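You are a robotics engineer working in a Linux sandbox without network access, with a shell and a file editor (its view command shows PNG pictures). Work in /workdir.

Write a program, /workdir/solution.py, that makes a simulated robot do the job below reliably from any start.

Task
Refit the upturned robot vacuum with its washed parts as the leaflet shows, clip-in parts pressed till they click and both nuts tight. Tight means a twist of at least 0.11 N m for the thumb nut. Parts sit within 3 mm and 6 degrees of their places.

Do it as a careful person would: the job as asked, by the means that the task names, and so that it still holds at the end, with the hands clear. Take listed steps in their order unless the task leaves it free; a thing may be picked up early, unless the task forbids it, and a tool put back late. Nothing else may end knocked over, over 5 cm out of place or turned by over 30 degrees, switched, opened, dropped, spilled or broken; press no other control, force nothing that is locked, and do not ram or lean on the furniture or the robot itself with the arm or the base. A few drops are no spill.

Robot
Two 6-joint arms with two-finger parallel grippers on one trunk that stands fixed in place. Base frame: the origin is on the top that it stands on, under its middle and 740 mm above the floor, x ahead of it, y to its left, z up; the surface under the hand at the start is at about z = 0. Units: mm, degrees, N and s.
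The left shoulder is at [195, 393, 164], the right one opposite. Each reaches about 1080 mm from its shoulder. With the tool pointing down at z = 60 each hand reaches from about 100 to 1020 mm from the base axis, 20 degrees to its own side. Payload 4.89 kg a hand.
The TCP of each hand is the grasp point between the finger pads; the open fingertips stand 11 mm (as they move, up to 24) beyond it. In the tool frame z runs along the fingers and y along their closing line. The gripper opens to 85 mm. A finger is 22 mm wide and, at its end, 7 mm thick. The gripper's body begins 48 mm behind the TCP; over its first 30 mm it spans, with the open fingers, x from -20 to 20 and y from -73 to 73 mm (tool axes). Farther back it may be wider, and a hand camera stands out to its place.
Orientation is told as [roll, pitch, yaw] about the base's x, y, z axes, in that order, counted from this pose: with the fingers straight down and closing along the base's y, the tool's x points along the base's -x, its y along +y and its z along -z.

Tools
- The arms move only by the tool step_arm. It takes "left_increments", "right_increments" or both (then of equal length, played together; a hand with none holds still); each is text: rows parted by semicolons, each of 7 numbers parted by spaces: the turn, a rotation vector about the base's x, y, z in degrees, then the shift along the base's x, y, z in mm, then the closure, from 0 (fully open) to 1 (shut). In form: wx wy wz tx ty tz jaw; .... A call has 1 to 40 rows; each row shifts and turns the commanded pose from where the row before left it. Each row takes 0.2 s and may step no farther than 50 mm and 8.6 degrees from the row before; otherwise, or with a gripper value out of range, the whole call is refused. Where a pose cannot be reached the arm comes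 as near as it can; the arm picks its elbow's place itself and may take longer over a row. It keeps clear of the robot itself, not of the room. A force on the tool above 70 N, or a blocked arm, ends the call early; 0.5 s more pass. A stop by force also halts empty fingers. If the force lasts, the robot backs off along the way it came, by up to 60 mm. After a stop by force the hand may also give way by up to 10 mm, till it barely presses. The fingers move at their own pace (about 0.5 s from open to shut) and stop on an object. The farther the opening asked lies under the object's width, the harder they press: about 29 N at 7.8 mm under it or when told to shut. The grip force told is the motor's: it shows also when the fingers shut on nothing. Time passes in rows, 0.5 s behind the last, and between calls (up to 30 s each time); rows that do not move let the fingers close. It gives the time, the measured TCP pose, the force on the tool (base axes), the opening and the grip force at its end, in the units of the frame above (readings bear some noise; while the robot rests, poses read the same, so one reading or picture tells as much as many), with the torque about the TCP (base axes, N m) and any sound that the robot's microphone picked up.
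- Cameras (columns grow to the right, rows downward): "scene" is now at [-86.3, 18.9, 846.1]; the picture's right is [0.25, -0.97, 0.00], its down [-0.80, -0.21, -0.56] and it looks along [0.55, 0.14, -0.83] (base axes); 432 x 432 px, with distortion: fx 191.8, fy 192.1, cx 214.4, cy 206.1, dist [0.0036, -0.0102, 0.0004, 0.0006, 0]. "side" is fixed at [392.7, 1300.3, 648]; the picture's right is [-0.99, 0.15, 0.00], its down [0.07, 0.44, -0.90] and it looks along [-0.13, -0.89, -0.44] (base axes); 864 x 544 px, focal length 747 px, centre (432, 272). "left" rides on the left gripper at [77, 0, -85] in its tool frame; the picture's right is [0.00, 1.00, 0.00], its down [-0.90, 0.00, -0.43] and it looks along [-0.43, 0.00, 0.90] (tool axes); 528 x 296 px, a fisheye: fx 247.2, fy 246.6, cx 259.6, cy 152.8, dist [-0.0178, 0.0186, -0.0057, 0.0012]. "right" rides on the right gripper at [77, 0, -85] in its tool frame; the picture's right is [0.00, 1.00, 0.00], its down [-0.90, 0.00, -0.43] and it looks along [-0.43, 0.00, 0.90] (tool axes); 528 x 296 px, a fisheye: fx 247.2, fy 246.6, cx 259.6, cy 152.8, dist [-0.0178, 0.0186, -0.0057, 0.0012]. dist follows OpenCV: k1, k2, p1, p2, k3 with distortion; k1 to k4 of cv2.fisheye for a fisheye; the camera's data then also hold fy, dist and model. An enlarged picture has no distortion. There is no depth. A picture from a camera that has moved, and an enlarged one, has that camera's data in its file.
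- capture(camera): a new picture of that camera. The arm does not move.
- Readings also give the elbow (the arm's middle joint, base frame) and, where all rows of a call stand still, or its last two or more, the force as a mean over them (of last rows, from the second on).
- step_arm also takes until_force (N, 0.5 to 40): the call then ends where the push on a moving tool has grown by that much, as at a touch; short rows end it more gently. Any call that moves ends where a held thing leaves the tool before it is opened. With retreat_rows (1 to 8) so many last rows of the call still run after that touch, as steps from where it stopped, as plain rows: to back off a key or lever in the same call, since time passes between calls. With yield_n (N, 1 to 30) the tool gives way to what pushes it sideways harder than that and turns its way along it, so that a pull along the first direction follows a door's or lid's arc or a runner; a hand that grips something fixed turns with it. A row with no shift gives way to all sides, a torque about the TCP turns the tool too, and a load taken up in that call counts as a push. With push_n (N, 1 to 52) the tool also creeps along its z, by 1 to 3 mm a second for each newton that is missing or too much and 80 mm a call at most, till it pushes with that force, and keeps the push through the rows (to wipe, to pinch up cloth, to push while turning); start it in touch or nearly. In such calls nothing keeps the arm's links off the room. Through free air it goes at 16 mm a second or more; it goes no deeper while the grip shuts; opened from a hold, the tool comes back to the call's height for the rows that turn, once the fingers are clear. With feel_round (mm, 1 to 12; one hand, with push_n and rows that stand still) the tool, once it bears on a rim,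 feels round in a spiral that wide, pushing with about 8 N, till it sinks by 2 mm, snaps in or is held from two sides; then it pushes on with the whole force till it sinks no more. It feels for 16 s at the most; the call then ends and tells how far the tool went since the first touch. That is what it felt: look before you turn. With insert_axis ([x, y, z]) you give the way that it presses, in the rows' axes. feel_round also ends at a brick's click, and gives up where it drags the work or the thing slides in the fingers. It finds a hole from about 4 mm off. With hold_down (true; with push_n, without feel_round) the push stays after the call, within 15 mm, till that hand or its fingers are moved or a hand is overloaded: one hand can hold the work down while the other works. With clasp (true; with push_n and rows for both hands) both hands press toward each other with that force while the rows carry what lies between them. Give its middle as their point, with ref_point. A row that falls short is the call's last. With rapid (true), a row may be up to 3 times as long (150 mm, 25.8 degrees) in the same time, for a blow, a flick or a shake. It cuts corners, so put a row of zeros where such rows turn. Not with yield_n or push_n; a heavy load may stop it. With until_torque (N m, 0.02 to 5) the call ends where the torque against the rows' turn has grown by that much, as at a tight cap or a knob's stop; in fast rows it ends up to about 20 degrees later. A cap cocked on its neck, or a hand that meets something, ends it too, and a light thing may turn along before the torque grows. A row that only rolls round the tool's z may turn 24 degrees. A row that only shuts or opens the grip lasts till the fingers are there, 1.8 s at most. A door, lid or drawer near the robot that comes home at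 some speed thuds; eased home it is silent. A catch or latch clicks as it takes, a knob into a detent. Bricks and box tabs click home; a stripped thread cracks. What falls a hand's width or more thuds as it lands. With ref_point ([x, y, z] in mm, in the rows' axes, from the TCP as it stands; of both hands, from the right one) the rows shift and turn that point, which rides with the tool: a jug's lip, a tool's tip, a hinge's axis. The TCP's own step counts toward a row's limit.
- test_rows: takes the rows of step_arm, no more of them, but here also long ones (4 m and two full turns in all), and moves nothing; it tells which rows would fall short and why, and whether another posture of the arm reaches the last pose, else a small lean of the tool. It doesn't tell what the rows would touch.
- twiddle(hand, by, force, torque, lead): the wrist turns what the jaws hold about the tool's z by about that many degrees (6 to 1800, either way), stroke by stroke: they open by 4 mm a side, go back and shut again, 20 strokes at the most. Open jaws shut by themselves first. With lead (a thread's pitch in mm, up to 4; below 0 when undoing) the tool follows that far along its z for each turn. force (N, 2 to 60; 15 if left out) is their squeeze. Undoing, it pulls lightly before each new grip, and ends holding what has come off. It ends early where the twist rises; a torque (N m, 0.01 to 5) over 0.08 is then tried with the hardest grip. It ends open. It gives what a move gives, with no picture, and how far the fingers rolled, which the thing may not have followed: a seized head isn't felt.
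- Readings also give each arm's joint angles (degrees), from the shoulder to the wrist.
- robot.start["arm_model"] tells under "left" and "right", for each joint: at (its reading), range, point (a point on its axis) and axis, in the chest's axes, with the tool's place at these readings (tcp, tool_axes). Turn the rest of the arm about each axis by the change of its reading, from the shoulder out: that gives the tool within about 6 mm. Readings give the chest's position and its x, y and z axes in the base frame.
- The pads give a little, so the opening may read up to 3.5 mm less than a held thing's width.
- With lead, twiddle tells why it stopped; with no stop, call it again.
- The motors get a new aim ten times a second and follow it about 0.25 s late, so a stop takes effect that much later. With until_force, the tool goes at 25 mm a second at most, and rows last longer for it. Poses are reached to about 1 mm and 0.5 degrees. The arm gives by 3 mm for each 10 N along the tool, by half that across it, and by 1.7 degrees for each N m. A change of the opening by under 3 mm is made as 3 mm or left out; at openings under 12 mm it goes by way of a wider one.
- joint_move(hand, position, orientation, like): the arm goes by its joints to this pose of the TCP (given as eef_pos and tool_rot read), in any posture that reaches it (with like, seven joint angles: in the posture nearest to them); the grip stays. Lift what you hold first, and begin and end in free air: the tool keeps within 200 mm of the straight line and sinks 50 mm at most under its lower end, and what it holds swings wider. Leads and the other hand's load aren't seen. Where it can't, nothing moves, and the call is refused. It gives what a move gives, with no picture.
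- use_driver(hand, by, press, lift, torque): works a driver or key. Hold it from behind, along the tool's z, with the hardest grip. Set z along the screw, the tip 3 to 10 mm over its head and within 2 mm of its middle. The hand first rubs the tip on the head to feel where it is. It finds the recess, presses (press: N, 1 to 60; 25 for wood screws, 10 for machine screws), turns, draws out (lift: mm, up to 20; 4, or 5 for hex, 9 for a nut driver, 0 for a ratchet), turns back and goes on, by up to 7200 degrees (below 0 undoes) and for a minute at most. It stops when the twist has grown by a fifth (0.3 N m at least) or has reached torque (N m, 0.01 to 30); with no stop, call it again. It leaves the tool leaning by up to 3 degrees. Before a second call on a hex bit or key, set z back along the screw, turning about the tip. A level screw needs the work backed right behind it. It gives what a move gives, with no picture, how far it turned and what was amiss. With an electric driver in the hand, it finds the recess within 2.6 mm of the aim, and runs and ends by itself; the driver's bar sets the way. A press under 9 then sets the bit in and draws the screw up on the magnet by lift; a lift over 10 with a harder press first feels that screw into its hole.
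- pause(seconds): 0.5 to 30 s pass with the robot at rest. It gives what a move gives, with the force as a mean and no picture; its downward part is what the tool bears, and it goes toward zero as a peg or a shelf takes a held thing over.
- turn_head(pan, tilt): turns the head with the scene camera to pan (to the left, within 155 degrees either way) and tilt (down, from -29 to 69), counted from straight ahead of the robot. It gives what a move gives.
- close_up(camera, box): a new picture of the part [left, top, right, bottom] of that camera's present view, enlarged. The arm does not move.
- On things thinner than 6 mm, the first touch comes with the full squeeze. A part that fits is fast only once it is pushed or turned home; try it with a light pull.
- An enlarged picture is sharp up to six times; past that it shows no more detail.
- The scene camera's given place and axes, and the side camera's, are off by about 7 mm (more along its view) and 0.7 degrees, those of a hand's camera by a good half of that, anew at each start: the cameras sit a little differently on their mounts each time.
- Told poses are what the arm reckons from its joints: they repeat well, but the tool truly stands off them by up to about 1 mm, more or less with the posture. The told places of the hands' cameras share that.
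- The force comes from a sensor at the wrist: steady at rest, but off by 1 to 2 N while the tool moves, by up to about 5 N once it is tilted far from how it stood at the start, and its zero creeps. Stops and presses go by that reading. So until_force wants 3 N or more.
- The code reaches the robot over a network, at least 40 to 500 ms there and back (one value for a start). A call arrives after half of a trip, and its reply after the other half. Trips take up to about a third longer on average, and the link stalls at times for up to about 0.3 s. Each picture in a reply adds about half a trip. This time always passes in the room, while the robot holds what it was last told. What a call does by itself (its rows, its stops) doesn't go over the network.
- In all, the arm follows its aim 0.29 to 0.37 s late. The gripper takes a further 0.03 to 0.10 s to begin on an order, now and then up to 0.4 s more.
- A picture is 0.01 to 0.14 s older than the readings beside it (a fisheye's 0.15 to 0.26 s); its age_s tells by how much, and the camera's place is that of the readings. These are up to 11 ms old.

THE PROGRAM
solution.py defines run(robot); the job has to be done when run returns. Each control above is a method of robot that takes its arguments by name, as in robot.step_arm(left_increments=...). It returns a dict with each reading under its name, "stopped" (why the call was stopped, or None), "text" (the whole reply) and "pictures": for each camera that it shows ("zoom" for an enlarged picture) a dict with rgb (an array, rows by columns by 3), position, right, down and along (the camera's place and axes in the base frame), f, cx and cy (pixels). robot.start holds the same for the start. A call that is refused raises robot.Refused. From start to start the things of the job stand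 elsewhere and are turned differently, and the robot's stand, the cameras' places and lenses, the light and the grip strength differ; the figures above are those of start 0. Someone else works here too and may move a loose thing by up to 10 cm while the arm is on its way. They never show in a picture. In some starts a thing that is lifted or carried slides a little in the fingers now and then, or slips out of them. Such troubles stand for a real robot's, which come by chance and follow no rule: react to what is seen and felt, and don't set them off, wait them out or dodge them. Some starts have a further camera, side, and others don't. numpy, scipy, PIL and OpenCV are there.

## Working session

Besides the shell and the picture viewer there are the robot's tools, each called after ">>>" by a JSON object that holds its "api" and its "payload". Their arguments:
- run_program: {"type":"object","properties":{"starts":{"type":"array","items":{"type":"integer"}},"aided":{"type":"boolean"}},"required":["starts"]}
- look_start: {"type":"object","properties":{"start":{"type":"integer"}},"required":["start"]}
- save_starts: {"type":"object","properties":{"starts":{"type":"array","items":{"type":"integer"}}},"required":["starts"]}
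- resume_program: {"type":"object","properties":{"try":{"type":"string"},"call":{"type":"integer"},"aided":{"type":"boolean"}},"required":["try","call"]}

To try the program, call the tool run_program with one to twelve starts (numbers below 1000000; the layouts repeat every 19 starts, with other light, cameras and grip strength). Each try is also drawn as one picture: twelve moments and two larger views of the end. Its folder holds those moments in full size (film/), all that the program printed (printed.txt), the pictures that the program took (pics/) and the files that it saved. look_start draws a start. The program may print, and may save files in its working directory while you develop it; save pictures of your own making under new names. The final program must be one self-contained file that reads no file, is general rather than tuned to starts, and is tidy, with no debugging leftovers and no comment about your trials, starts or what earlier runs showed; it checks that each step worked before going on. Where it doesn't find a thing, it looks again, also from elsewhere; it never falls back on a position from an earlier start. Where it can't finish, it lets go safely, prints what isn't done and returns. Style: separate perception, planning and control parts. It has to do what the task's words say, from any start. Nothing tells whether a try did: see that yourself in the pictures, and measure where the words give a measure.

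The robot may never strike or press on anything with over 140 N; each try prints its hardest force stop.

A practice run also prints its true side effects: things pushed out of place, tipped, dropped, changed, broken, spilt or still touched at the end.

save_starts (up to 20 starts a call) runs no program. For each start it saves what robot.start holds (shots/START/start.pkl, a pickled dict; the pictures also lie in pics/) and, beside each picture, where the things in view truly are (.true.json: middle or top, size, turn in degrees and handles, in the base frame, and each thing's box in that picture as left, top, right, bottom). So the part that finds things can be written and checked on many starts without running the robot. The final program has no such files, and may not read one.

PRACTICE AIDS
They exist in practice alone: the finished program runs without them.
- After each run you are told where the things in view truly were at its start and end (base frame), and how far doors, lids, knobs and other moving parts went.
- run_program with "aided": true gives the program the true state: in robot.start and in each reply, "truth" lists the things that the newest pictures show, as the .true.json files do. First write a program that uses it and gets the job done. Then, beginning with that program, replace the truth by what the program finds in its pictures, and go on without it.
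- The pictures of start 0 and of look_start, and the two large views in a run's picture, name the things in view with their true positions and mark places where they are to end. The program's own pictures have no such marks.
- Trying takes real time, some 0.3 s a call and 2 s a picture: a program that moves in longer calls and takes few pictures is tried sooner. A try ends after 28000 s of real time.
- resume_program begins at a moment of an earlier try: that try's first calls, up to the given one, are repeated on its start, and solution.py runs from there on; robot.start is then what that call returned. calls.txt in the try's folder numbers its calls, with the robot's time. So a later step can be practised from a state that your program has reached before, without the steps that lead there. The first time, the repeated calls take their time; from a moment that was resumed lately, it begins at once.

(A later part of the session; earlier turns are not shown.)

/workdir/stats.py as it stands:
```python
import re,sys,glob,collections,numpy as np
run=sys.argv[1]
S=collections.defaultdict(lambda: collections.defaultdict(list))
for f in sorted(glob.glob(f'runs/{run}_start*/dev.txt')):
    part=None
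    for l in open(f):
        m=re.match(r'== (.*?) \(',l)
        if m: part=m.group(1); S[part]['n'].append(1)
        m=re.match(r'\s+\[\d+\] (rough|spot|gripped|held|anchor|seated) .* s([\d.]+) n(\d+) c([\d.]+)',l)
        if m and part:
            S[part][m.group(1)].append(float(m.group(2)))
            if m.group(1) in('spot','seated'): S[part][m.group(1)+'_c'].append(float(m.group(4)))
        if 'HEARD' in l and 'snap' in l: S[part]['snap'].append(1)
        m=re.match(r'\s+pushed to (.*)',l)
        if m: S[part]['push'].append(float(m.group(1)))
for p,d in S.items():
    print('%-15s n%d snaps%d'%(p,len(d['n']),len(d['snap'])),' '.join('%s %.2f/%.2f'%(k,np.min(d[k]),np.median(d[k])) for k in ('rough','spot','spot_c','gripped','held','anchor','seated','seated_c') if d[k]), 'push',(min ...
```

>>> {"api": "run_program", "payload": {"starts": [38,39,40,41,42,43,44,45,46,47,48,49]}}

```text
start 38: the program ran to its end; ended at 1411 s after 516 calls; force stops 0; side effects: none; picture: runs/029_start38/film.png
truly, at the start (base frame, mm): robot vacuum middle [360.0, 100.0, 46.0], turned -90.0 degrees; battery pack middle [282.0, 527.0, 28.0], turned -99.0 degrees; orange roller middle [392.0, 474.0, 18.0], turned -99.0 degrees; green roller middle [337.0, 483.0, 18.0], turned -99.0 degrees; side brush middle [468.0, 335.0, 11.0], turned -99.0 degrees; side brush middle [384.0, 348.0, 11.0], turned -99.0 degrees; dust cup middle [485.0, -176.0, 31.0], turned -94.0 degrees; foam filter middle [407.0, -146.0, 29.0], turned -94.0 degrees; pleated filter middle [401.0, -231.0, 29.0], turned -94.0 degrees; mop pad middle [227.0, -175.0, 10.0], turned -94.0 degrees; mop pad middle [222.0, -265.0, 10.0], turned -94.0 degrees; battery cover middle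 [224.0, 531.0, 12.0], turned -99.0 degrees; drive module middle [234.0, 438.0, 30.0], turned -99.0 degrees; drive module middle [224.0, 373.0, 30.0], turned -99.0 degrees; castor middle [311.0, -226.0, 24.0], turned -94.0 degrees; roller guard middle [474.0, 461.0, 11.0], turned -99.0 degrees
truly, at the end (base frame, mm): robot vacuum middle [360.0, 100.0, 46.0], turned -90.0 degrees; battery pack middle [438.0, 99.0, 48.0], turned -90.0 degrees; orange roller middle [379.0, 101.0, 63.0], turned -90.0 degrees; green roller middle [340.0, 101.0, 63.0], turned -90.0 degrees; side brush middle [456.0, 11.0, 73.0], turned -90.0 degrees; side brush middle [457.0, 189.0, 73.0], turned -90.0 degrees; dust cup middle [265.0, 100.0, 51.0], turned -90.0 degrees; foam filter middle [266.0, 126.0, 53.0], turned -91.0 degrees; pleated filter middle [266.0, 74.0, 53.0], turned -91.0 degrees; mop pad middle [281.0, 198.0, 81.0], turned -4.0 degrees; mop pad middle [280.0, 3.0, 81.0], turned -4.0 degrees; battery cover middle [438.0, 100.0, 70.0], turned 90.0 degrees; drive module middle [359.0, -12.0, 66.0], turned -90.0 degrees; drive module middle [360.0, 212.0, 66.0], turned -90.0 degrees; castor middle [487.0, 99.0, 70.0], turned -94.0 degrees; roller guard middle [360.0, 100.0, 69.0], turned -90.0 degrees
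END fitted 20 t=1406

start 39: the program ran to its end; ended at 1482 s after 645 calls; force stops 0; side effects: none; picture: runs/029_start39/film.png
truly, at the start (base frame, mm): robot vacuum middle [360.0, 100.0, 46.0], turned -90.0 degrees; battery pack middle [262.0, 490.0, 28.0], turned -87.0 degrees; orange roller middle [381.0, 460.0, 18.0], turned -87.0 degrees; green roller middle [326.0, 457.0, 18.0], turned -87.0 degrees; side brush middle [484.0, 339.0, 11.0], turned -87.0 degrees; side brush middle [399.0, 336.0, 11.0], turned -87.0 degrees; dust cup middle [503.0, -156.0, 31.0], turned -90.0 degrees; foam filter middle [423.0, -131.0, 29.0], turned -90.0 degrees; pleated filter middle [424.0, -216.0, 29.0], turned -90.0 degrees; mop pad middle [246.0, -173.0, 10.0], turned -90.0 degrees; mop pad middle [247.0, -263.0, 10.0], turned -90.0 degrees; battery cover middle [204.0, 482.0, 12.0], turned -87.0 degrees; drive module middle [233.0, 393.0, 30.0], turned -87.0 degrees; drive module middle [236.0, 327.0, 30.0], turned -87.0 degrees; castor middle [334.0, -217.0, 24.0], turned -90.0 degrees; roller guard middle [464.0, 464.0, 11.0], turned -87.0 degrees
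truly, at the end (base frame, mm): robot vacuum middle [360.0, 100.0, 46.0], turned -90.0 degrees; battery pack middle [437.0, 100.0, 48.0], turned 89.0 degrees; orange roller middle [381.0, 100.0, 63.0], turned -90.0 degrees; green roller middle [339.0, 101.0, 63.0], turned 90.0 degrees; side brush middle [455.0, 10.0, 73.0], turned -90.0 degrees; side brush middle [457.0, 189.0, 73.0], turned -91.0 degrees; dust cup middle [266.0, 100.0, 51.0], turned -90.0 degrees; foam filter middle [266.0, 127.0, 53.0], turned 90.0 degrees; pleated filter middle [266.0, 74.0, 53.0], turned -90.0 degrees; mop pad middle [279.0, 3.0, 81.0], turned 0.0 degrees; mop pad middle [281.0, 197.0, 81.0], turned 0.0 degrees; battery cover middle [438.0, 99.0, 70.0], turned -90.0 degrees; drive module middle [360.0, 212.0, 66.0], turned -90.0 degrees; drive module middle [359.0, -12.0, 66.0], turned -90.0 degrees; castor middle [487.0, 99.0, 70.0], turned -90.0 degrees; roller guard middle [360.0, 100.0, 69.0], turned -90.0 degrees
  SETBACK in take #136: no hand reaches the battery cover
  SETBACK in secure #480: the side brush is not in its seat
END fitted 20 t=1479

start 40: the program ran to its end; ended at 888 s after 339 calls; force stops 0; side effects: none; picture: runs/029_start40/film.png
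truly, at the start (base frame, mm): robot vacuum middle [360.0, 150.0, 46.0], turned -90.0 degrees; battery pack middle [273.0, 540.0, 28.0], turned -87.0 degrees; orange roller middle [391.0, 510.0, 18.0], turned -87.0 degrees; green roller middle [336.0, 508.0, 18.0], turned -87.0 degrees; side brush middle [494.0, 390.0, 11.0], turned -87.0 degrees; side brush middle [409.0, 386.0, 11.0], turned -87.0 degrees; dust cup middle [500.0, -130.0, 31.0], turned -93.0 degrees; foam filter middle [421.0, -102.0, 29.0], turned -93.0 degrees; pleated filter middle [418.0, -187.0, 29.0], turned -93.0 degrees; mop pad middle [243.0, -134.0, 10.0], turned -93.0 degrees; mop pad middle [239.0, -224.0, 10.0], turned -93.0 degrees; battery cover middle [215.0, 533.0, 12.0], turned -87.0 degrees; drive module middle [244.0, 444.0, 30.0], turned -87.0 degrees; drive module middle [247.0, 378.0, 30.0], turned -87.0 degrees; castor middle [328.0, -183.0, 24.0], turned -93.0 degrees; roller guard middle [474.0, 514.0, 11.0], turned -87.0 degrees
truly, at the end (base frame, mm): robot vacuum middle [360.0, 150.0, 46.0], turned -90.0 degrees; battery pack middle [438.0, 150.0, 48.0], turned -90.0 degrees; orange roller middle [391.0, 510.0, 18.0], turned -87.0 degrees; green roller middle [336.0, 508.0, 18.0], turned -87.0 degrees; side brush middle [494.0, 390.0, 11.0], turned -87.0 degrees; side brush middle [409.0, 386.0, 11.0], turned -87.0 degrees; dust cup middle [500.0, -130.0, 31.0], turned -93.0 degrees; foam filter middle [421.0, -102.0, 29.0], turned -93.0 degrees; pleated filter middle [418.0, -187.0, 29.0], turned -93.0 degrees; mop pad middle [243.0, -134.0, 10.0], turned -93.0 degrees; mop pad middle [239.0, -224.0, 10.0], turned -93.0 degrees; battery cover middle [215.0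, 533.0, 12.0], turned -87.0 degrees; drive module middle [244.0, 444.0, 30.0], turned -87.0 degrees; drive module middle [247.0, 378.0, 30.0], turned -87.0 degrees; castor middle [328.0, -183.0, 24.0], turned -93.0 degrees; roller guard middle [474.0, 514.0, 11.0], turned -87.0 degrees
  SETBACK in take #106: the battery cover could not be gripped
  SETBACK in take #164: the battery cover could not be gripped
  SETBACK in take #176: the battery cover could not be gripped
  SETBACK in take #239: the battery cover could not be gripped
  SETBACK in take #300: the battery cover could not be gripped
  SETBACK in take #335: the battery cover could not be gripped
Stopped because the battery cover could not be gripped. Not fitted: battery cover, green roller, orange roller, roller guard, drive module, drive module, dust c
END fitted 1 t=882

start 41: the program ran to its end; ended at 1437 s after 549 calls; force stops 0; side effects: none; picture: runs/029_start41/film.png
truly, at the start (base frame, mm): robot vacuum middle [360.0, 0.0, 46.0], turned -90.0 degrees; battery pack middle [269.0, 398.0, 28.0], turned -89.0 degrees; orange roller middle [387.0, 365.0, 18.0], turned -89.0 degrees; green roller middle [332.0, 364.0, 18.0], turned -89.0 degrees; side brush middle [487.0, 243.0, 11.0], turned -89.0 degrees; side brush middle [402.0, 241.0, 11.0], turned -89.0 degrees; dust cup middle [487.0, -263.0, 31.0], turned -87.0 degrees; foam filter middle [406.0, -243.0, 29.0], turned -87.0 degrees; pleated filter middle [410.0, -328.0, 29.0], turned -87.0 degrees; mop pad middle [231.0, -292.0, 10.0], turned -87.0 degrees; mop pad middle [236.0, -382.0, 10.0], turned -87.0 degrees; battery cover middle [211.0, 391.0, 12.0], turned -89.0 degrees; drive module middle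 [238.0, 302.0, 30.0], turned -89.0 degrees; drive module middle [240.0, 236.0, 30.0], turned -89.0 degrees; castor middle [321.0, -333.0, 24.0], turned -87.0 degrees; roller guard middle [470.0, 367.0, 11.0], turned -89.0 degrees
truly, at the end (base frame, mm): robot vacuum middle [359.0, 0.0, 46.0], turned -90.0 degrees; battery pack middle [436.0, -1.0, 48.0], turned 90.0 degrees; orange roller middle [379.0, 0.0, 63.0], turned 89.0 degrees; green roller middle [337.0, 0.0, 63.0], turned -90.0 degrees; side brush middle [455.0, -90.0, 73.0], turned -90.0 degrees; side brush middle [456.0, 88.0, 73.0], turned -91.0 degrees; dust cup middle [265.0, 0.0, 51.0], turned -90.0 degrees; foam filter middle [265.0, 27.0, 53.0], turned -90.0 degrees; pleated filter middle [265.0, -26.0, 53.0], turned -90.0 degrees; mop pad middle [281.0, 97.0, 81.0], turned 3.0 degrees; mop pad middle [279.0, -97.0, 81.0], turned 5.0 degrees; battery cover middle [437.0, -1.0, 70.0], turned 90.0 degrees; drive module middle [359.0, 112.0, 66.0], turned -90.0 degrees; drive module middle [358.0, -112.0, 66.0], turned -90.0 degrees; castor middle [486.0, -1.0, 70.0], turned -87.0 degrees; roller guard middle [359.0, 0.0, 69.0], turned -91.0 degrees
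  SETBACK in secure #364: the side brush is not in its seat
END fitted 20 t=1432

start 42: the program ran to its end; ended at 1364 s after 550 calls; force stops 0; side effects: none; picture: runs/029_start42/film.png
truly, at the start (base frame, mm): robot vacuum middle [310.0, 50.0, 46.0], turned -90.0 degrees; battery pack middle [238.0, 435.0, 28.0], turned -90.0 degrees; orange roller middle [355.0, 400.0, 18.0], turned -90.0 degrees; green roller middle [300.0, 400.0, 18.0], turned -90.0 degrees; side brush middle [453.0, 275.0, 11.0], turned -90.0 degrees; side brush middle [368.0, 275.0, 11.0], turned -90.0 degrees; dust cup middle [441.0, -213.0, 31.0], turned -87.0 degrees; foam filter middle [359.0, -192.0, 29.0], turned -87.0 degrees; pleated filter middle [364.0, -277.0, 29.0], turned -87.0 degrees; mop pad middle [185.0, -243.0, 10.0], turned -87.0 degrees; mop pad middle [190.0, -333.0, 10.0], turned -87.0 degrees; battery cover middle [180.0, 430.0, 12.0], turned -90.0 degrees; drive module middle [205.0, 340.0, 30.0], turned -90.0 degrees; drive module middle [205.0, 274.0, 30.0], turned -90.0 degrees; castor middle [275.0, -283.0, 24.0], turned -87.0 degrees; roller guard middle [438.0, 400.0, 11.0], turned -90.0 degrees
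truly, at the end (base frame, mm): robot vacuum middle [309.0, 50.0, 46.0], turned -90.0 degrees; battery pack middle [388.0, 49.0, 48.0], turned 89.0 degrees; orange roller middle [330.0, 49.0, 63.0], turned 90.0 degrees; green roller middle [289.0, 49.0, 63.0], turned 90.0 degrees; side brush middle [405.0, -40.0, 73.0], turned -90.0 degrees; side brush middle [406.0, 139.0, 73.0], turned -89.0 degrees; dust cup middle [216.0, 49.0, 51.0], turned -90.0 degrees; foam filter middle [216.0, 75.0, 53.0], turned 90.0 degrees; pleated filter middle [215.0, 23.0, 53.0], turned 90.0 degrees; mop pad middle [231.0, 146.0, 81.0], turned 3.0 degrees; mop pad middle [229.0, -47.0, 81.0], turned 33.0 degrees; battery cover middle [387.0, 49.0, 70.0], turned -90.0 degrees; drive module middle [310.0, 162.0, 66.0], turned -90.0 degrees; drive module middle [309.0, -62.0, 66.0], turned -90.0 degrees; castor middle [436.0, 49.0, 70.0], turned -86.0 degrees; roller guard middle [309.0, 50.0, 69.0], turned -91.0 degrees
END fitted 20 t=1359

start 43: the program ran to its end; ended at 1478 s after 561 calls; force stops 0; side effects: none; picture: runs/029_start43/film.png
truly, at the start (base frame, mm): robot vacuum middle [360.0, 100.0, 46.0], turned -90.0 degrees; battery pack middle [263.0, 495.0, 28.0], turned -91.0 degrees; orange roller middle [379.0, 457.0, 18.0], turned -91.0 degrees; green roller middle [324.0, 458.0, 18.0], turned -91.0 degrees; side brush middle [474.0, 329.0, 11.0], turned -91.0 degrees; side brush middle [389.0, 332.0, 11.0], turned -91.0 degrees; dust cup middle [494.0, -153.0, 31.0], turned -88.0 degrees; foam filter middle [413.0, -131.0, 29.0], turned -88.0 degrees; pleated filter middle [416.0, -216.0, 29.0], turned -88.0 degrees; mop pad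 middle [237.0, -177.0, 10.0], turned -88.0 degrees; mop pad middle [241.0, -267.0, 10.0], turned -88.0 degrees; battery cover middle [205.0, 491.0, 12.0], turned -91.0 degrees; drive module middle [228.0, 401.0, 30.0], turned -91.0 degrees; drive module middle [226.0, 335.0, 30.0], turned -91.0 degrees; castor middle [326.0, -219.0, 24.0], turned -88.0 degrees; roller guard middle [462.0, 455.0, 11.0], turned -91.0 degrees
truly, at the end (base frame, mm): robot vacuum middle [360.0, 100.0, 46.0], turned -90.0 degrees; battery pack middle [438.0, 100.0, 48.0], turned 90.0 degrees; orange roller middle [381.0, 101.0, 63.0], turned -90.0 degrees; green roller middle [339.0, 101.0, 63.0], turned -90.0 degrees; side brush middle [456.0, 11.0, 73.0], turned -90.0 degrees; side brush middle [457.0, 189.0, 73.0], turned -90.0 degrees; dust cup middle [266.0, 100.0, 51.0], turned -90.0 degrees; foam filter middle [266.0, 126.0, 53.0], turned 90.0 degrees; pleated filter middle [266.0, 74.0, 53.0], turned 90.0 degrees; mop pad middle [280.0, 3.0, 81.0], turned 2.0 degrees; mop pad middle [281.0, 196.0, 81.0], turned 2.0 degrees; battery cover middle [438.0, 100.0, 70.0], turned 91.0 degrees; drive module middle [360.0, -12.0, 66.0], turned -90.0 degrees; drive module middle [360.0, 212.0, 66.0], turned -90.0 degrees; castor middle [487.0, 100.0, 70.0], turned -82.0 degrees; roller guard middle [360.0, 100.0, 69.0], turned -90.0 degrees
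  SETBACK in line_up #206: the drive module slipped out of the fingers
END fitted 20 t=1473

start 44: the program ran to its end; ended at 1517 s after 549 calls; force stops 0; side effects: none; picture: runs/029_start44/film.png
truly, at the start (base frame, mm): robot vacuum middle [360.0, 0.0, 46.0], turned -90.0 degrees; battery pack middle [276.0, 403.0, 28.0], turned -94.0 degrees; orange roller middle [391.0, 360.0, 18.0], turned -94.0 degrees; green roller middle [336.0, 364.0, 18.0], turned -94.0 degrees; side brush middle [480.0, 229.0, 11.0], turned -94.0 degrees; side brush middle [395.0, 235.0, 11.0], turned -94.0 degrees; dust cup middle [483.0, -260.0, 31.0], turned -91.0 degrees; foam filter middle [403.0, -234.0, 29.0], turned -91.0 degrees; pleated filter middle [402.0, -319.0, 29.0], turned -91.0 degrees; mop pad middle [225.0, -271.0, 10.0], turned -91.0 degrees; mop pad middle [224.0, -361.0, 10.0], turned -91.0 degrees; battery cover middle [218.0, 402.0, 12.0], turned -94.0 degrees; drive module middle [237.0, 311.0, 30.0], turned -94.0 degrees; drive module middle [233.0, 245.0, 30.0], turned -94.0 degrees; castor middle [312.0, -317.0, 24.0], turned -91.0 degrees; roller guard middle [474.0, 355.0, 11.0], turned -94.0 degrees
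truly, at the end (base frame, mm): robot vacuum middle [360.0, 0.0, 46.0], turned -90.0 degrees; battery pack middle [438.0, 0.0, 48.0], turned 90.0 degrees; orange roller middle [380.0, 1.0, 63.0], turned -91.0 degrees; green roller middle [338.0, 1.0, 63.0], turned -90.0 degrees; side brush middle [456.0, -89.0, 73.0], turned -90.0 degrees; side brush middle [457.0, 89.0, 73.0], turned -89.0 degrees; dust cup middle [266.0, 1.0, 51.0], turned -90.0 degrees; foam filter middle [267.0, 26.0, 53.0], turned -90.0 degrees; pleated filter middle [266.0, -25.0, 53.0], turned 90.0 degrees; mop pad middle [280.0, -97.0, 81.0], turned -1.0 degrees; mop pad middle [282.0, 97.0, 81.0], turned -1.0 degrees; battery cover middle [438.0, 0.0, 70.0], turned -90.0 degrees; drive module middle [360.0, 112.0, 66.0], turned -90.0 degrees; drive module middle [359.0, -112.0, 66.0], turned -90.0 degrees; castor middle [487.0, -1.0, 70.0], turned -91.0 degrees; roller guard middle [360.0, 0.0, 69.0], turned -90.0 degrees
  SETBACK in secure #379: the side brush is not in its seat
END fitted 20 t=1512

start 45: the program ran to its end; ended at 1318 s after 503 calls; force stops 0; side effects: none; picture: runs/029_start45/film.png
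truly, at the start (base frame, mm): robot vacuum middle [360.0, 100.0, 46.0], turned -90.0 degrees; battery pack middle [288.0, 485.0, 28.0], turned -90.0 degrees; orange roller middle [405.0, 450.0, 18.0], turned -90.0 degrees; green roller middle [350.0, 450.0, 18.0], turned -90.0 degrees; side brush middle [503.0, 325.0, 11.0], turned -90.0 degrees; side brush middle [418.0, 325.0, 11.0], turned -90.0 degrees; dust cup middle [498.0, -168.0, 31.0], turned -90.0 degrees; foam filter middle [418.0, -144.0, 29.0], turned -90.0 degrees; pleated filter middle [418.0, -229.0, 29.0], turned -90.0 degrees; mop pad middle [241.0, -185.0, 10.0], turned -90.0 degrees; mop pad middle [242.0, -275.0, 10.0], turned -90.0 degrees; battery cover middle [230.0, 480.0, 12.0], turned -90.0 degrees; drive module middle [255.0, 390.0, 30.0], turned -90.0 degrees; drive module middle [255.0, 324.0, 30.0], turned -90.0 degrees; castor middle [328.0, -229.0, 24.0], turned -90.0 degrees; roller guard middle [488.0, 450.0, 11.0], turned -90.0 degrees
truly, at the end (base frame, mm): robot vacuum middle [360.0, 100.0, 46.0], turned -90.0 degrees; battery pack middle [437.0, 100.0, 48.0], turned 90.0 degrees; orange roller middle [381.0, 100.0, 63.0], turned -90.0 degrees; green roller middle [340.0, 100.0, 63.0], turned -90.0 degrees; side brush middle [456.0, 189.0, 73.0], turned -90.0 degrees; side brush middle [455.0, 11.0, 73.0], turned -90.0 degrees; dust cup middle [266.0, 100.0, 51.0], turned -90.0 degrees; foam filter middle [266.0, 126.0, 53.0], turned 89.0 degrees; pleated filter middle [267.0, 74.0, 53.0], turned -90.0 degrees; mop pad middle [280.0, 3.0, 81.0], turned 0.0 degrees; mop pad middle [282.0, 197.0, 81.0], turned 0.0 degrees; battery cover middle [438.0, 99.0, 70.0],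 turned -90.0 degrees; drive module middle [360.0, 212.0, 66.0], turned -90.0 degrees; drive module middle [359.0, -12.0, 66.0], turned -90.0 degrees; castor middle [487.0, 99.0, 70.0], turned -90.0 degrees; roller guard middle [360.0, 100.0, 69.0], turned -91.0 degrees
END fitted 20 t=1313

start 46: the program ran to its end; ended at 1374 s after 518 calls; force stops 0; side effects: none; picture: runs/029_start46/film.png
truly, at the start (base frame, mm): robot vacuum middle [360.0, 0.0, 46.0], turned -90.0 degrees; battery pack middle [276.0, 403.0, 28.0], turned -94.0 degrees; orange roller middle [391.0, 359.0, 18.0], turned -94.0 degrees; green roller middle [336.0, 363.0, 18.0], turned -94.0 degrees; side brush middle [479.0, 227.0, 11.0], turned -94.0 degrees; side brush middle [394.0, 234.0, 11.0], turned -94.0 degrees; dust cup middle [484.0, -258.0, 31.0], turned -89.0 degrees; foam filter middle [403.0, -235.0, 29.0], turned -89.0 degrees; pleated filter middle [405.0, -320.0, 29.0], turned -89.0 degrees; mop pad middle [227.0, -280.0, 10.0], turned -89.0 degrees; mop pad middle [229.0, -370.0, 10.0], turned -89.0 degrees; battery cover middle [218.0, 402.0, 12.0], turned -94.0 degrees; drive module middle [237.0, 310.0, 30.0], turned -94.0 degrees; drive module middle [232.0, 244.0, 30.0], turned -94.0 degrees; castor middle [315.0, -322.0, 24.0], turned -89.0 degrees; roller guard middle [473.0, 353.0, 11.0], turned -94.0 degrees
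truly, at the end (base frame, mm): robot vacuum middle [360.0, 0.0, 46.0], turned -90.0 degrees; battery pack middle [438.0, -1.0, 48.0], turned 90.0 degrees; orange roller middle [380.0, 0.0, 63.0], turned -90.0 degrees; green roller middle [338.0, 0.0, 63.0], turned 90.0 degrees; side brush middle [457.0, 88.0, 73.0], turned -90.0 degrees; side brush middle [456.0, -89.0, 73.0], turned -90.0 degrees; dust cup middle [266.0, 0.0, 51.0], turned -90.0 degrees; foam filter middle [266.0, 26.0, 53.0], turned -91.0 degrees; pleated filter middle [266.0, -27.0, 53.0], turned 90.0 degrees; mop pad middle [281.0, -97.0, 81.0], turned 1.0 degrees; mop pad middle [281.0, 98.0, 81.0], turned 2.0 degrees; battery cover middle [438.0, 0.0, 70.0], turned -90.0 degrees; drive module middle [359.0, -112.0, 66.0], turned -90.0 degrees; drive module middle [360.0, 112.0, 66.0], turned -90.0 degrees; castor middle [487.0, -1.0, 70.0], turned -89.0 degrees; roller guard middle [360.0, 0.0, 69.0], turned -90.0 degrees
  SETBACK in secure #350: the side brush is not in its seat
END fitted 20 t=1369

start 47: the program ran to its end; ended at 1397 s after 572 calls; force stops 0; side effects: none; picture: runs/029_start47/film.png
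truly, at the start (base frame, mm): robot vacuum middle [360.0, 0.0, 46.0], turned -90.0 degrees; battery pack middle [265.0, 411.0, 28.0], turned -92.0 degrees; orange roller middle [381.0, 372.0, 18.0], turned -92.0 degrees; green roller middle [326.0, 373.0, 18.0], turned -92.0 degrees; side brush middle [474.0, 243.0, 11.0], turned -92.0 degrees; side brush middle [389.0, 246.0, 11.0], turned -92.0 degrees; dust cup middle [484.0, -287.0, 31.0], turned -95.0 degrees; foam filter middle [407.0, -255.0, 29.0], turned -95.0 degrees; pleated filter middle [400.0, -340.0, 29.0], turned -95.0 degrees; mop pad middle [227.0, -281.0, 10.0], turned -95.0 degrees; mop pad middle [220.0, -371.0, 10.0], turned -95.0 degrees; battery cover middle [207.0, 408.0, 12.0], turned -92.0 degrees; drive module middle [229.0, 317.0, 30.0], turned -92.0 degrees; drive module middle [227.0, 251.0, 30.0], turned -92.0 degrees; castor middle [310.0, -333.0, 24.0], turned -95.0 degrees; roller guard middle [464.0, 369.0, 11.0], turned -92.0 degrees
truly, at the end (base frame, mm): robot vacuum middle [359.0, 0.0, 46.0], turned -90.0 degrees; battery pack middle [438.0, -1.0, 48.0], turned 90.0 degrees; orange roller middle [380.0, 1.0, 63.0], turned 90.0 degrees; green roller middle [338.0, 0.0, 63.0], turned 90.0 degrees; side brush middle [455.0, -89.0, 73.0], turned -90.0 degrees; side brush middle [457.0, 89.0, 73.0], turned -90.0 degrees; dust cup middle [266.0, 0.0, 51.0], turned -91.0 degrees; foam filter middle [266.0, 27.0, 53.0], turned -90.0 degrees; pleated filter middle [265.0, -26.0, 53.0], turned -91.0 degrees; mop pad middle [281.0, 96.0, 81.0], turned -5.0 degrees; mop pad middle [280.0, -97.0, 81.0], turned 25.0 degrees; battery cover middle [437.0, 0.0, 70.0], turned -90.0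 degrees; drive module middle [359.0, -112.0, 66.0], turned -90.0 degrees; drive module middle [360.0, 112.0, 66.0], turned -90.0 degrees; castor middle [486.0, -1.0, 70.0], turned -96.0 degrees; roller guard middle [359.0, 0.0, 69.0], turned -90.0 degrees
  SETBACK in secure #359: the side brush is not in its seat
  SETBACK in secure #409: the side brush is not in its seat
END fitted 20 t=1393

start 48: the program ran to its end; ended at 1390 s after 515 calls; force stops 0; side effects: none; picture: runs/029_start48/film.png
truly, at the start (base frame, mm): robot vacuum middle [334.0, 1.0, 46.0], turned -89.0 degrees; battery pack middle [282.0, 389.0, 28.0], turned -89.0 degrees; orange roller middle [399.0, 356.0, 18.0], turned -89.0 degrees; green roller middle [344.0, 355.0, 18.0], turned -89.0 degrees; side brush middle [499.0, 232.0, 11.0], turned -89.0 degrees; side brush middle [414.0, 231.0, 11.0], turned -89.0 degrees; dust cup middle [505.0, -250.0, 31.0], turned -90.0 degrees; foam filter middle [425.0, -225.0, 29.0], turned -90.0 degrees; pleated filter middle [425.0, -310.0, 29.0], turned -90.0 degrees; mop pad middle [248.0, -265.0, 10.0], turned -90.0 degrees; mop pad middle [248.0, -355.0, 10.0], turned -90.0 degrees; battery cover middle [224.0, 383.0, 12.0], turned -89.0 degrees; drive module middle [250.0, 293.0, 30.0], turned -89.0 degrees; drive module middle [252.0, 227.0, 30.0], turned -89.0 degrees; castor middle [335.0, -310.0, 24.0], turned -90.0 degrees; roller guard middle [482.0, 357.0, 11.0], turned -89.0 degrees
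truly, at the end (base frame, mm): robot vacuum middle [334.0, 1.0, 46.0], turned -89.0 degrees; battery pack middle [412.0, 2.0, 48.0], turned -89.0 degrees; orange roller middle [355.0, 2.0, 63.0], turned -89.0 degrees; green roller middle [312.0, 2.0, 63.0], turned -89.0 degrees; side brush middle [430.0, 91.0, 73.0], turned -89.0 degrees; side brush middle [432.0, -86.0, 73.0], turned -89.0 degrees; dust cup middle [240.0, 1.0, 51.0], turned -89.0 degrees; foam filter middle [240.0, 27.0, 53.0], turned -89.0 degrees; pleated filter middle [241.0, -25.0, 53.0], turned 91.0 degrees; mop pad middle [256.0, -96.0, 81.0], turned -179.0 degrees; mop pad middle [254.0, 97.0, 81.0], turned -179.0 degrees; battery cover middle [412.0, 2.0, 70.0], turned -89.0 degrees; drive module middle [332.0, 113.0, 66.0], turned -89.0 degrees; drive module middle [335.0, -111.0, 66.0], turned -89.0 degrees; castor middle [461.0, 3.0, 70.0], turned -89.0 degrees; roller guard middle [334.0, 1.0, 69.0], turned -89.0 degrees
END fitted 20 t=1386

start 49: the program ran to its end; ended at 1396 s after 520 calls; force stops 0; side effects: none; picture: runs/029_start49/film.png
truly, at the start (base frame, mm): robot vacuum middle [360.0, 150.0, 46.0], turned -90.0 degrees; battery pack middle [262.0, 536.0, 28.0], turned -91.0 degrees; orange roller middle [378.0, 500.0, 18.0], turned -91.0 degrees; green roller middle [323.0, 500.0, 18.0], turned -91.0 degrees; side brush middle [474.0, 373.0, 11.0], turned -91.0 degrees; side brush middle [389.0, 374.0, 11.0], turned -91.0 degrees; dust cup middle [476.0, -101.0, 31.0], turned -86.0 degrees; foam filter middle [395.0, -81.0, 29.0], turned -86.0 degrees; pleated filter middle [400.0, -166.0, 29.0], turned -86.0 degrees; mop pad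 middle [221.0, -133.0, 10.0], turned -86.0 degrees; mop pad middle [227.0, -223.0, 10.0], turned -86.0 degrees; battery cover middle [204.0, 532.0, 12.0], turned -91.0 degrees; drive module middle [228.0, 441.0, 30.0], turned -91.0 degrees; drive module middle [227.0, 375.0, 30.0], turned -91.0 degrees; castor middle [311.0, -172.0, 24.0], turned -86.0 degrees; roller guard middle [461.0, 498.0, 11.0], turned -91.0 degrees
truly, at the end (base frame, mm): robot vacuum middle [360.0, 150.0, 46.0], turned -90.0 degrees; battery pack middle [438.0, 150.0, 48.0], turned -91.0 degrees; orange roller middle [381.0, 149.0, 63.0], turned 90.0 degrees; green roller middle [339.0, 149.0, 63.0], turned -91.0 degrees; side brush middle [456.0, 60.0, 73.0], turned -91.0 degrees; side brush middle [457.0, 238.0, 73.0], turned -90.0 degrees; dust cup middle [266.0, 151.0, 51.0], turned -90.0 degrees; foam filter middle [266.0, 176.0, 53.0], turned -90.0 degrees; pleated filter middle [266.0, 125.0, 53.0], turned -90.0 degrees; mop pad middle [279.0, 53.0, 81.0], turned 4.0 degrees; mop pad middle [281.0, 247.0, 81.0], turned 4.0 degrees; battery cover middle [438.0, 149.0, 70.0], turned -91.0 degrees; drive module middle [360.0, 262.0, 66.0], turned -90.0 degrees; drive module middle [359.0, 38.0, 66.0], turned -90.0 degrees; castor middle [487.0, 149.0, 70.0], turned -85.0 degrees; roller guard middle [360.0, 150.0, 69.0], turned -91.0 degrees
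  SETBACK in line_up #207: the right hand does not reach the seat of the drive module
END fitted 20 t=1391
```

```bash
cd /workdir; awk '/^== battery cover/{f=1} f' runs/029_start40/dev.txt | cut -c1-150 | head -48; python3 stats.py 029; for s in 39 41 44 46 47; do grep -B9 -A3 "brush is not in its seat" runs/029_start$s/dev.txt | grep -v "slide\|anchor\|trouble" | cut -c1-130; done
```

```text
== battery cover (78, 0, 62.0) #53 t=123
  [8] rough battery cover [ 526.9 -101.6    4.2   86.7] tilt 0.0 s0.76 n36 c0.47
  [9] spot battery cover [ 516.5 -101.1    3.3  177.6] tilt 0.0 s0.79 n62 c0.36
  [10] MISSED battery cover [ 498.5 -136.4    3.4  177.9] tilt 0.0 s0.76 n49 c0.34
  [11] rough battery cover [214.2 533.3   3.9   2.2] tilt 0.2 s0.60 n48 c0.63
  survey left ((array([55.,  0.,  0.]), 370),) #61
  [12] rough battery cover [238.4 376.5   4.3  92.7] tilt 0.0 s0.67 n54 c0.45
  survey right ((array([55.,  0.,  0.]), 370),) #66
  [13] rough battery cover [528.7 -97.2   4.3  84.5] tilt 0.0 s0.82 n26 c0.54
  [14] spot battery cover [ 515.4 -101.9    6.   177.7] tilt 0.1 s0.79 n61 c0.33
  [15] spot battery cover [ 498.4 -139.9    3.6   -1.8] tilt 0.0 s0.90 n57 c0.34
  [16] spot battery cover [524.8 -20.3   4.4  -2. ] tilt 0.0 s0.71 n21 c0.46
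  [17] spot battery cover [ 520.1 -100.8    3.8  175.3] tilt 0.0 s0.70 n49 c0.43
  [18] spot battery cover [ 499.6 -108.     3.5  178.2] tilt 0.0 s0.84 n65 c0.29
  [19] spot battery cover [ 500.3 -140.7    3.   177.7] tilt 0.1 s0.86 n55 c0.29
  [20] spot battery cover [ 499.7 -148.5    3.6  177.5] tilt 0.0 s0.74 n58 c0.38
  grip by right yaw 87 lean 0 #98
  GRIP FAILED #102 [-0.3  0.  71.8  0.1 -0.   0.1] [-0.8, 0.7, 0.8] 58.1
  [21] spot battery cover [ 398.1 -243.6    4.3  178.1] tilt 0.0 s1.00 n14 c0.80
  SETBACK in take #106: the battery cover could not be gripped
  RECOVER [ 499.6 -148.4  101.6   87.5] t=218.8
  [22] trouble [0. 0. 0. 0.] tilt 0.0 s0.00 n0 c1.00
== battery cover (78, 0, 62.0) #109 t=227
  [23] spot battery cover [ 496.6 -188.2   19.6  176.4] tilt 15.0 s0.93 n57 c0.33
  [24] spot battery cover [ 520.9 -100.     3.8   -2.4] tilt 0.0 s0.73 n51 c0.40
  [25] spot battery cover [ 498.4 -139.3    3.7  178.2] tilt 0.0 s0.92 n59 c0.32
  [26] spot battery cover [ 501.4 -127.4   13.   177.4] tilt 8.4 s0.83 n53 c0.32
  grip by right yaw -93 lean 8 #126
  GRIP FAILED #130 [-4.   0.2 71.8  0.1  0.2  0. ] [0.2, -0.1, 0.5] 58.1
  [27] MISSED battery cover [482.4 -95.7  20.9  88.5] tilt 33.7 s0.87 n26 c0.30
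  [28] rough battery cover [238.4 376.5   4.3  92.7] tilt 0.0 s0.67 n54 c0.45
  survey left ((array([55.,  0.,  0.]), 370),) #134
  [29] rough battery cover [238.7 375.8   4.2  92.7] tilt 0.1 s0.71 n57 c0.44
  survey right ((array([55.,  0.,  0.]), 370),) #139
  [30] rough battery cover [529.5 -97.2   4.3  83.8] tilt 0.0 s0.70 n22 c0.51
  [31] spot battery cover [ 513.4 -100.7   11.3  179.3] tilt 9.2 s0.89 n55 c0.33
  [32] spot battery cover [502.6 -80.9   4.2  87.6] tilt 0.0 s0.83 n39 c0.50
  [33] spot battery cover [ 514.8 -119.7    3.4  177.7] tilt 0.1 s0.76 n53 c0.38
  [34] spot battery cover [ 501.5 -153.7   14.    -3.3] tilt 10.5 s0.93 n65 c0.39
  [35] spot battery cover [ 502.1 -138.2    4.2  177.5] tilt 0.1 s0.94 n73 c0.32
  SETBACK in take #164: the battery cover could not be gripped
  RECOVER [ 499.9 -158.5  112.1  -93.1] t=411.7
  [36] trouble [0. 0. 0. 0.] tilt 0.0 s0.00 n0 c1.00
== battery cover (78, 0, 62.0) #167 t=420
  [37] spot battery cover [ 500.1 -150.2    4.9  177.3] tilt 0.0 s0.84 n54 c0.39
  grip by right yaw -93 lean 15 #172
  GRIP FAILED #176 [ 0.6 -0.3 71.8 -0.1  0.1  0. ] [0.1, -1.0, -0.2] 58.1
  SETBACK in take #176: the battery cover could not be gripped
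battery pack    n12 snaps0 rough 0.72/0.93 spot 0.92/0.99 spot_c 0.44/0.52 gripped 0.89/0.99 held 0.93/1.00 anchor 0.95/0.98 seated 0.73/0.91 seated_c 0.13/0.30 push (-0.5, 0.7)
battery cover   n18 snaps11 rough 0.59/0.72 spot 0.70/0.88 spot_c 0.27/0.39 gripped 0.97/1.00 held 0.91/1.00 anchor 0.92/0.98 push (0.4, 2.8)
green roller    n11 snaps0 rough 0.51/0.84 spot 0.92/0.96 spot_c 0.77/0.82 gripped 0.91/0.94 held 0.87/0.92 anchor 0.96/0.97 seated 0.64/0.99 seated_c 0.89/0.90 push (-0.6, 0.7)
orange roller   n11 snaps0 rough 0.56/0.70 spot 0.93/0.95 spot_c 0.62/0.74 gripped 0.90/0.94 held 0.91/0.94 anchor 0.89/0.95 seated 0.92/1.00 seated_c 0.75/0.87 push (-0.5, 0.3)
roller guard    n11 snaps11 rough 0.65/0.88 spot 0.74/0.93 spot_c 0.76/0.85 gripped 0.70/0.85 held 0.86/0.90 anchor 0.83/0.89 push (-2.9, 1.9)
drive module    n24 snaps22 rough 0.52/0.76 spot 0.77/0.88 spot_c 0.56/0.70 gripped 0.74/0.86 held 0.75/0.86 anchor 0.86/0.91 push 
dust cup        n11 snaps0 rough 0.30/0.80 spot 0.96/0.97 spot_c 0.71/0.75 gripped 0.91/0.94 held 0.93/0.94 anchor 0.89/0.94 seated 0.93/0.97 seated_c 0.52/0.57 push (-1.0, 0.1)
pleated filter  n11 snaps0 rough 0.75/0.97 spot 0.94/0.98 spot_c 0.53/0.73 gripped 0.90/0.99 held 0.88/0.91 anchor 0.88/0.92 seated 1.00/1.00 seated_c 0.67/0.79 push (0.3, 1.6)
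foam filter     n11 snaps0 rough 0.59/0.99 spot 1.00/1.00 spot_c 0.80/0.87 gripped 0.90/0.97 held 0.88/0.93 anchor 0.88/0.93 seated 1.00/1.00 seated_c 0.65/0.74 push (-5.4, -0.3)
dust lid        n11 snaps11 rough 0.71/0.80 spot 0.88/0.94 spot_c 0.64/0.69 gripped 0.92/0.97 held 0.90/1.00 anchor 0.82/0.89 push (-1.1, -1.1)
castor          n11 snaps11 rough 0.81/0.87 spot 0.95/0.96 spot_c 0.44/0.58 gripped 0.91/0.96 held 0.93/0.96 anchor 0.86/0.90 push 
side brush      n28 snaps0 rough 0.60/0.90 spot 0.92/0.97 spot_c 0.33/0.48 gripped 0.85/0.94 held 0.86/0.94 anchor 0.81/0.89 seated 0.92/0.95 seated_c 0.51/0.69 push (-1.3, 0.1)
thumb nut       n22 snaps0 rough 0.62/0.80 spot 0.79/0.93 spot_c 0.36/0.56 gripped 0.89/0.94 held 0.88/0.94 anchor 0.85/0.90 push (-1.5, -0.0)
mop disc        n22 snaps22 rough 0.71/0.79 spot 0.75/0.91 spot_c 0.59/0.82 gripped 0.81/0.92 held 0.87/0.97 anchor 0.85/0.92 push 
mop pad         n22 snaps0 rough 0.70/0.74 spot 0.79/0.85 spot_c 0.61/0.72 gripped 0.72/0.78 held 0.71/0.78 anchor 0.86/0.90 seated 0.61/0.82 seated_c 0.25/0.48 push (0.2, 2.1)
  [85] held side brush [468.9 188.8 131.9   0. ] tilt 0.2 s0.91 n38 c0.36
    feel 6 True #472 [-0.1 -0.4 -0.3 -0.2 -0.1  0.1] [-0.4, 0.1, 0.7] 25.2
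  lower -> True
    feel 6 True #477 [-0.4  0.   8.  -0.2 -0.1  0.1] [0.1, -0.1, 1.3] 12.5
  pushed to -0.2
  [87] seated side brush [448.2 189.3  66.4  12.9] tilt 0.0 s0.96 n58 c0.71
   off [-0.48 -0.12 -0.01  0.   -0.02 13.05]
  SETBACK in secure #480: the side brush is not in its seat
  RECOVER [448.3 189.6 165.  179.8] t=890.0
== side brush (89, 89, 66.0) #483 t=893
  [77] held side brush [469.3  89.2 131.7   0. ] tilt 0.1 s0.90 n35 c0.40
    feel 6 True #355 [-0.1 -0.5 -0.2  0.1  0.1  0. ] [0.0, -0.6, 1.4] 25.2
  lower -> True
    feel 6 True #361 [-0.4  0.5  8.   0.1  0.1  0.5] [0.2, -0.5, 1.4] 12.4
  pushed to -0.5
  [79] seated side brush [449.1  88.3  66.6  12.8] tilt 0.0 s0.94 n61 c0.75
   off [-0.31 -0.67 -0.04 -0.   -0.02 12.85]
  SETBACK in secure #364: the side brush is not in its seat
  RECOVER [ 448.9   88.4  164.8 -179.8] t=790.0
== side brush (89, 89, 66.0) #367 t=794
  [81] held side brush [468.8  90.1 131.9   0.1] tilt 0.1 s0.94 n39 c0.36
    feel 6 True #371 [ 0.3  0.3 -0.1  0.1  0.1  0. ] [0.3, 0.3, 2.0] 25.1
  lower -> True
    feel 6 True #376 [-0.1  0.2  8.2 -0.   0.1  0. ] [0.6, 0.5, 2.0] 12.5
  pushed to -0.4
  [83] seated side brush [448.7  90.1  66.4  12.7] tilt 0.0 s0.95 n57 c0.67
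   off [ 0.14  0.59 -0.02  0.01 -0.01 12.76]
  SETBACK in secure #379: the side brush is not in its seat
  RECOVER [448.2  89.3 164.7 179.9] t=862.9
== side brush (89, 89, 66.0) #382 t=867
  [78] held side brush [468.1  88.3 131.9  -0.1] tilt 0.2 s0.86 n36 c0.32
    feel 6 True #342 [ 0.1  0.4 -0.2 -0.1 -0.2 -0.1] [-0.3, -0.7, 0.8] 25.2
  lower -> True
    feel 6 True #347 [-1.2 -0.5  7.9 -0.1 -0.2 -0.1] [0.1, -0.7, 1.6] 12.0
  pushed to -0.2
  [80] seated side brush [448.8  88.9  66.5  12.7] tilt 0.0 s0.97 n58 c0.69
   off [-0.18  0.06 -0.01  0.02 -0.01 12.72]
  SETBACK in secure #350: the side brush is not in its seat
  RECOVER [448.7  88.8 164.8 179.8] t=753.8
== side brush (89, 89, 66.0) #353 t=758
  [73] held side brush [469.7 -89.1 131.8   0. ] tilt 0.4 s0.89 n37 c0.24
    feel 6 True #351 [-0.1 -0.3 -0.5 -0.3  0.3 -0.1] [-0.2, 0.5, 0.5] 25.2
  lower -> True
    feel 6 True #356 [ 0.2 -0.4  8.5 -0.3  0.3 -0.1] [0.2, -0.1, 0.7] 12.0
  pushed to 0.0
  [75] seated side brush [449.6 -89.3  66.6 -12.9] tilt 0.0 s0.97 n62 c0.64
   off [ -0.52  -0.26  -0.04  -0.01  -0.01 -13.02]
  SETBACK in secure #359: the side brush is not in its seat
  RECOVER [ 450.1  -88.6  165.3 -179.8] t=727.7
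== side brush (89, -89, 66.0) #361 t=730
--
  [85] held side brush [469.8  88.7 132.1   0.3] tilt 0.2 s0.88 n37 c0.26
    feel 6 True #401 [ 0.1  0.5 -0.4 -0.1 -0.1  0.3] [-0.5, -0.2, 1.4] 25.2
  lower -> True
    feel 6 True #406 [ 0.2  0.   8.2 -0.1 -0.  -0.2] [-1.3, -0.4, 0.4] 12.0
  pushed to -0.2
  [87] seated side brush [450.1  89.4  66.6 -12.7] tilt 0.0 s0.94 n60 c0.63
   off [ -0.02   0.39  -0.02  -0.01  -0.   -12.74]
  SETBACK in secure #409: the side brush is not in its seat
  RECOVER [449.8  88.7 165.3 179.9] t=802.3
== side brush (89, 89, 66.0) #411 t=804
```

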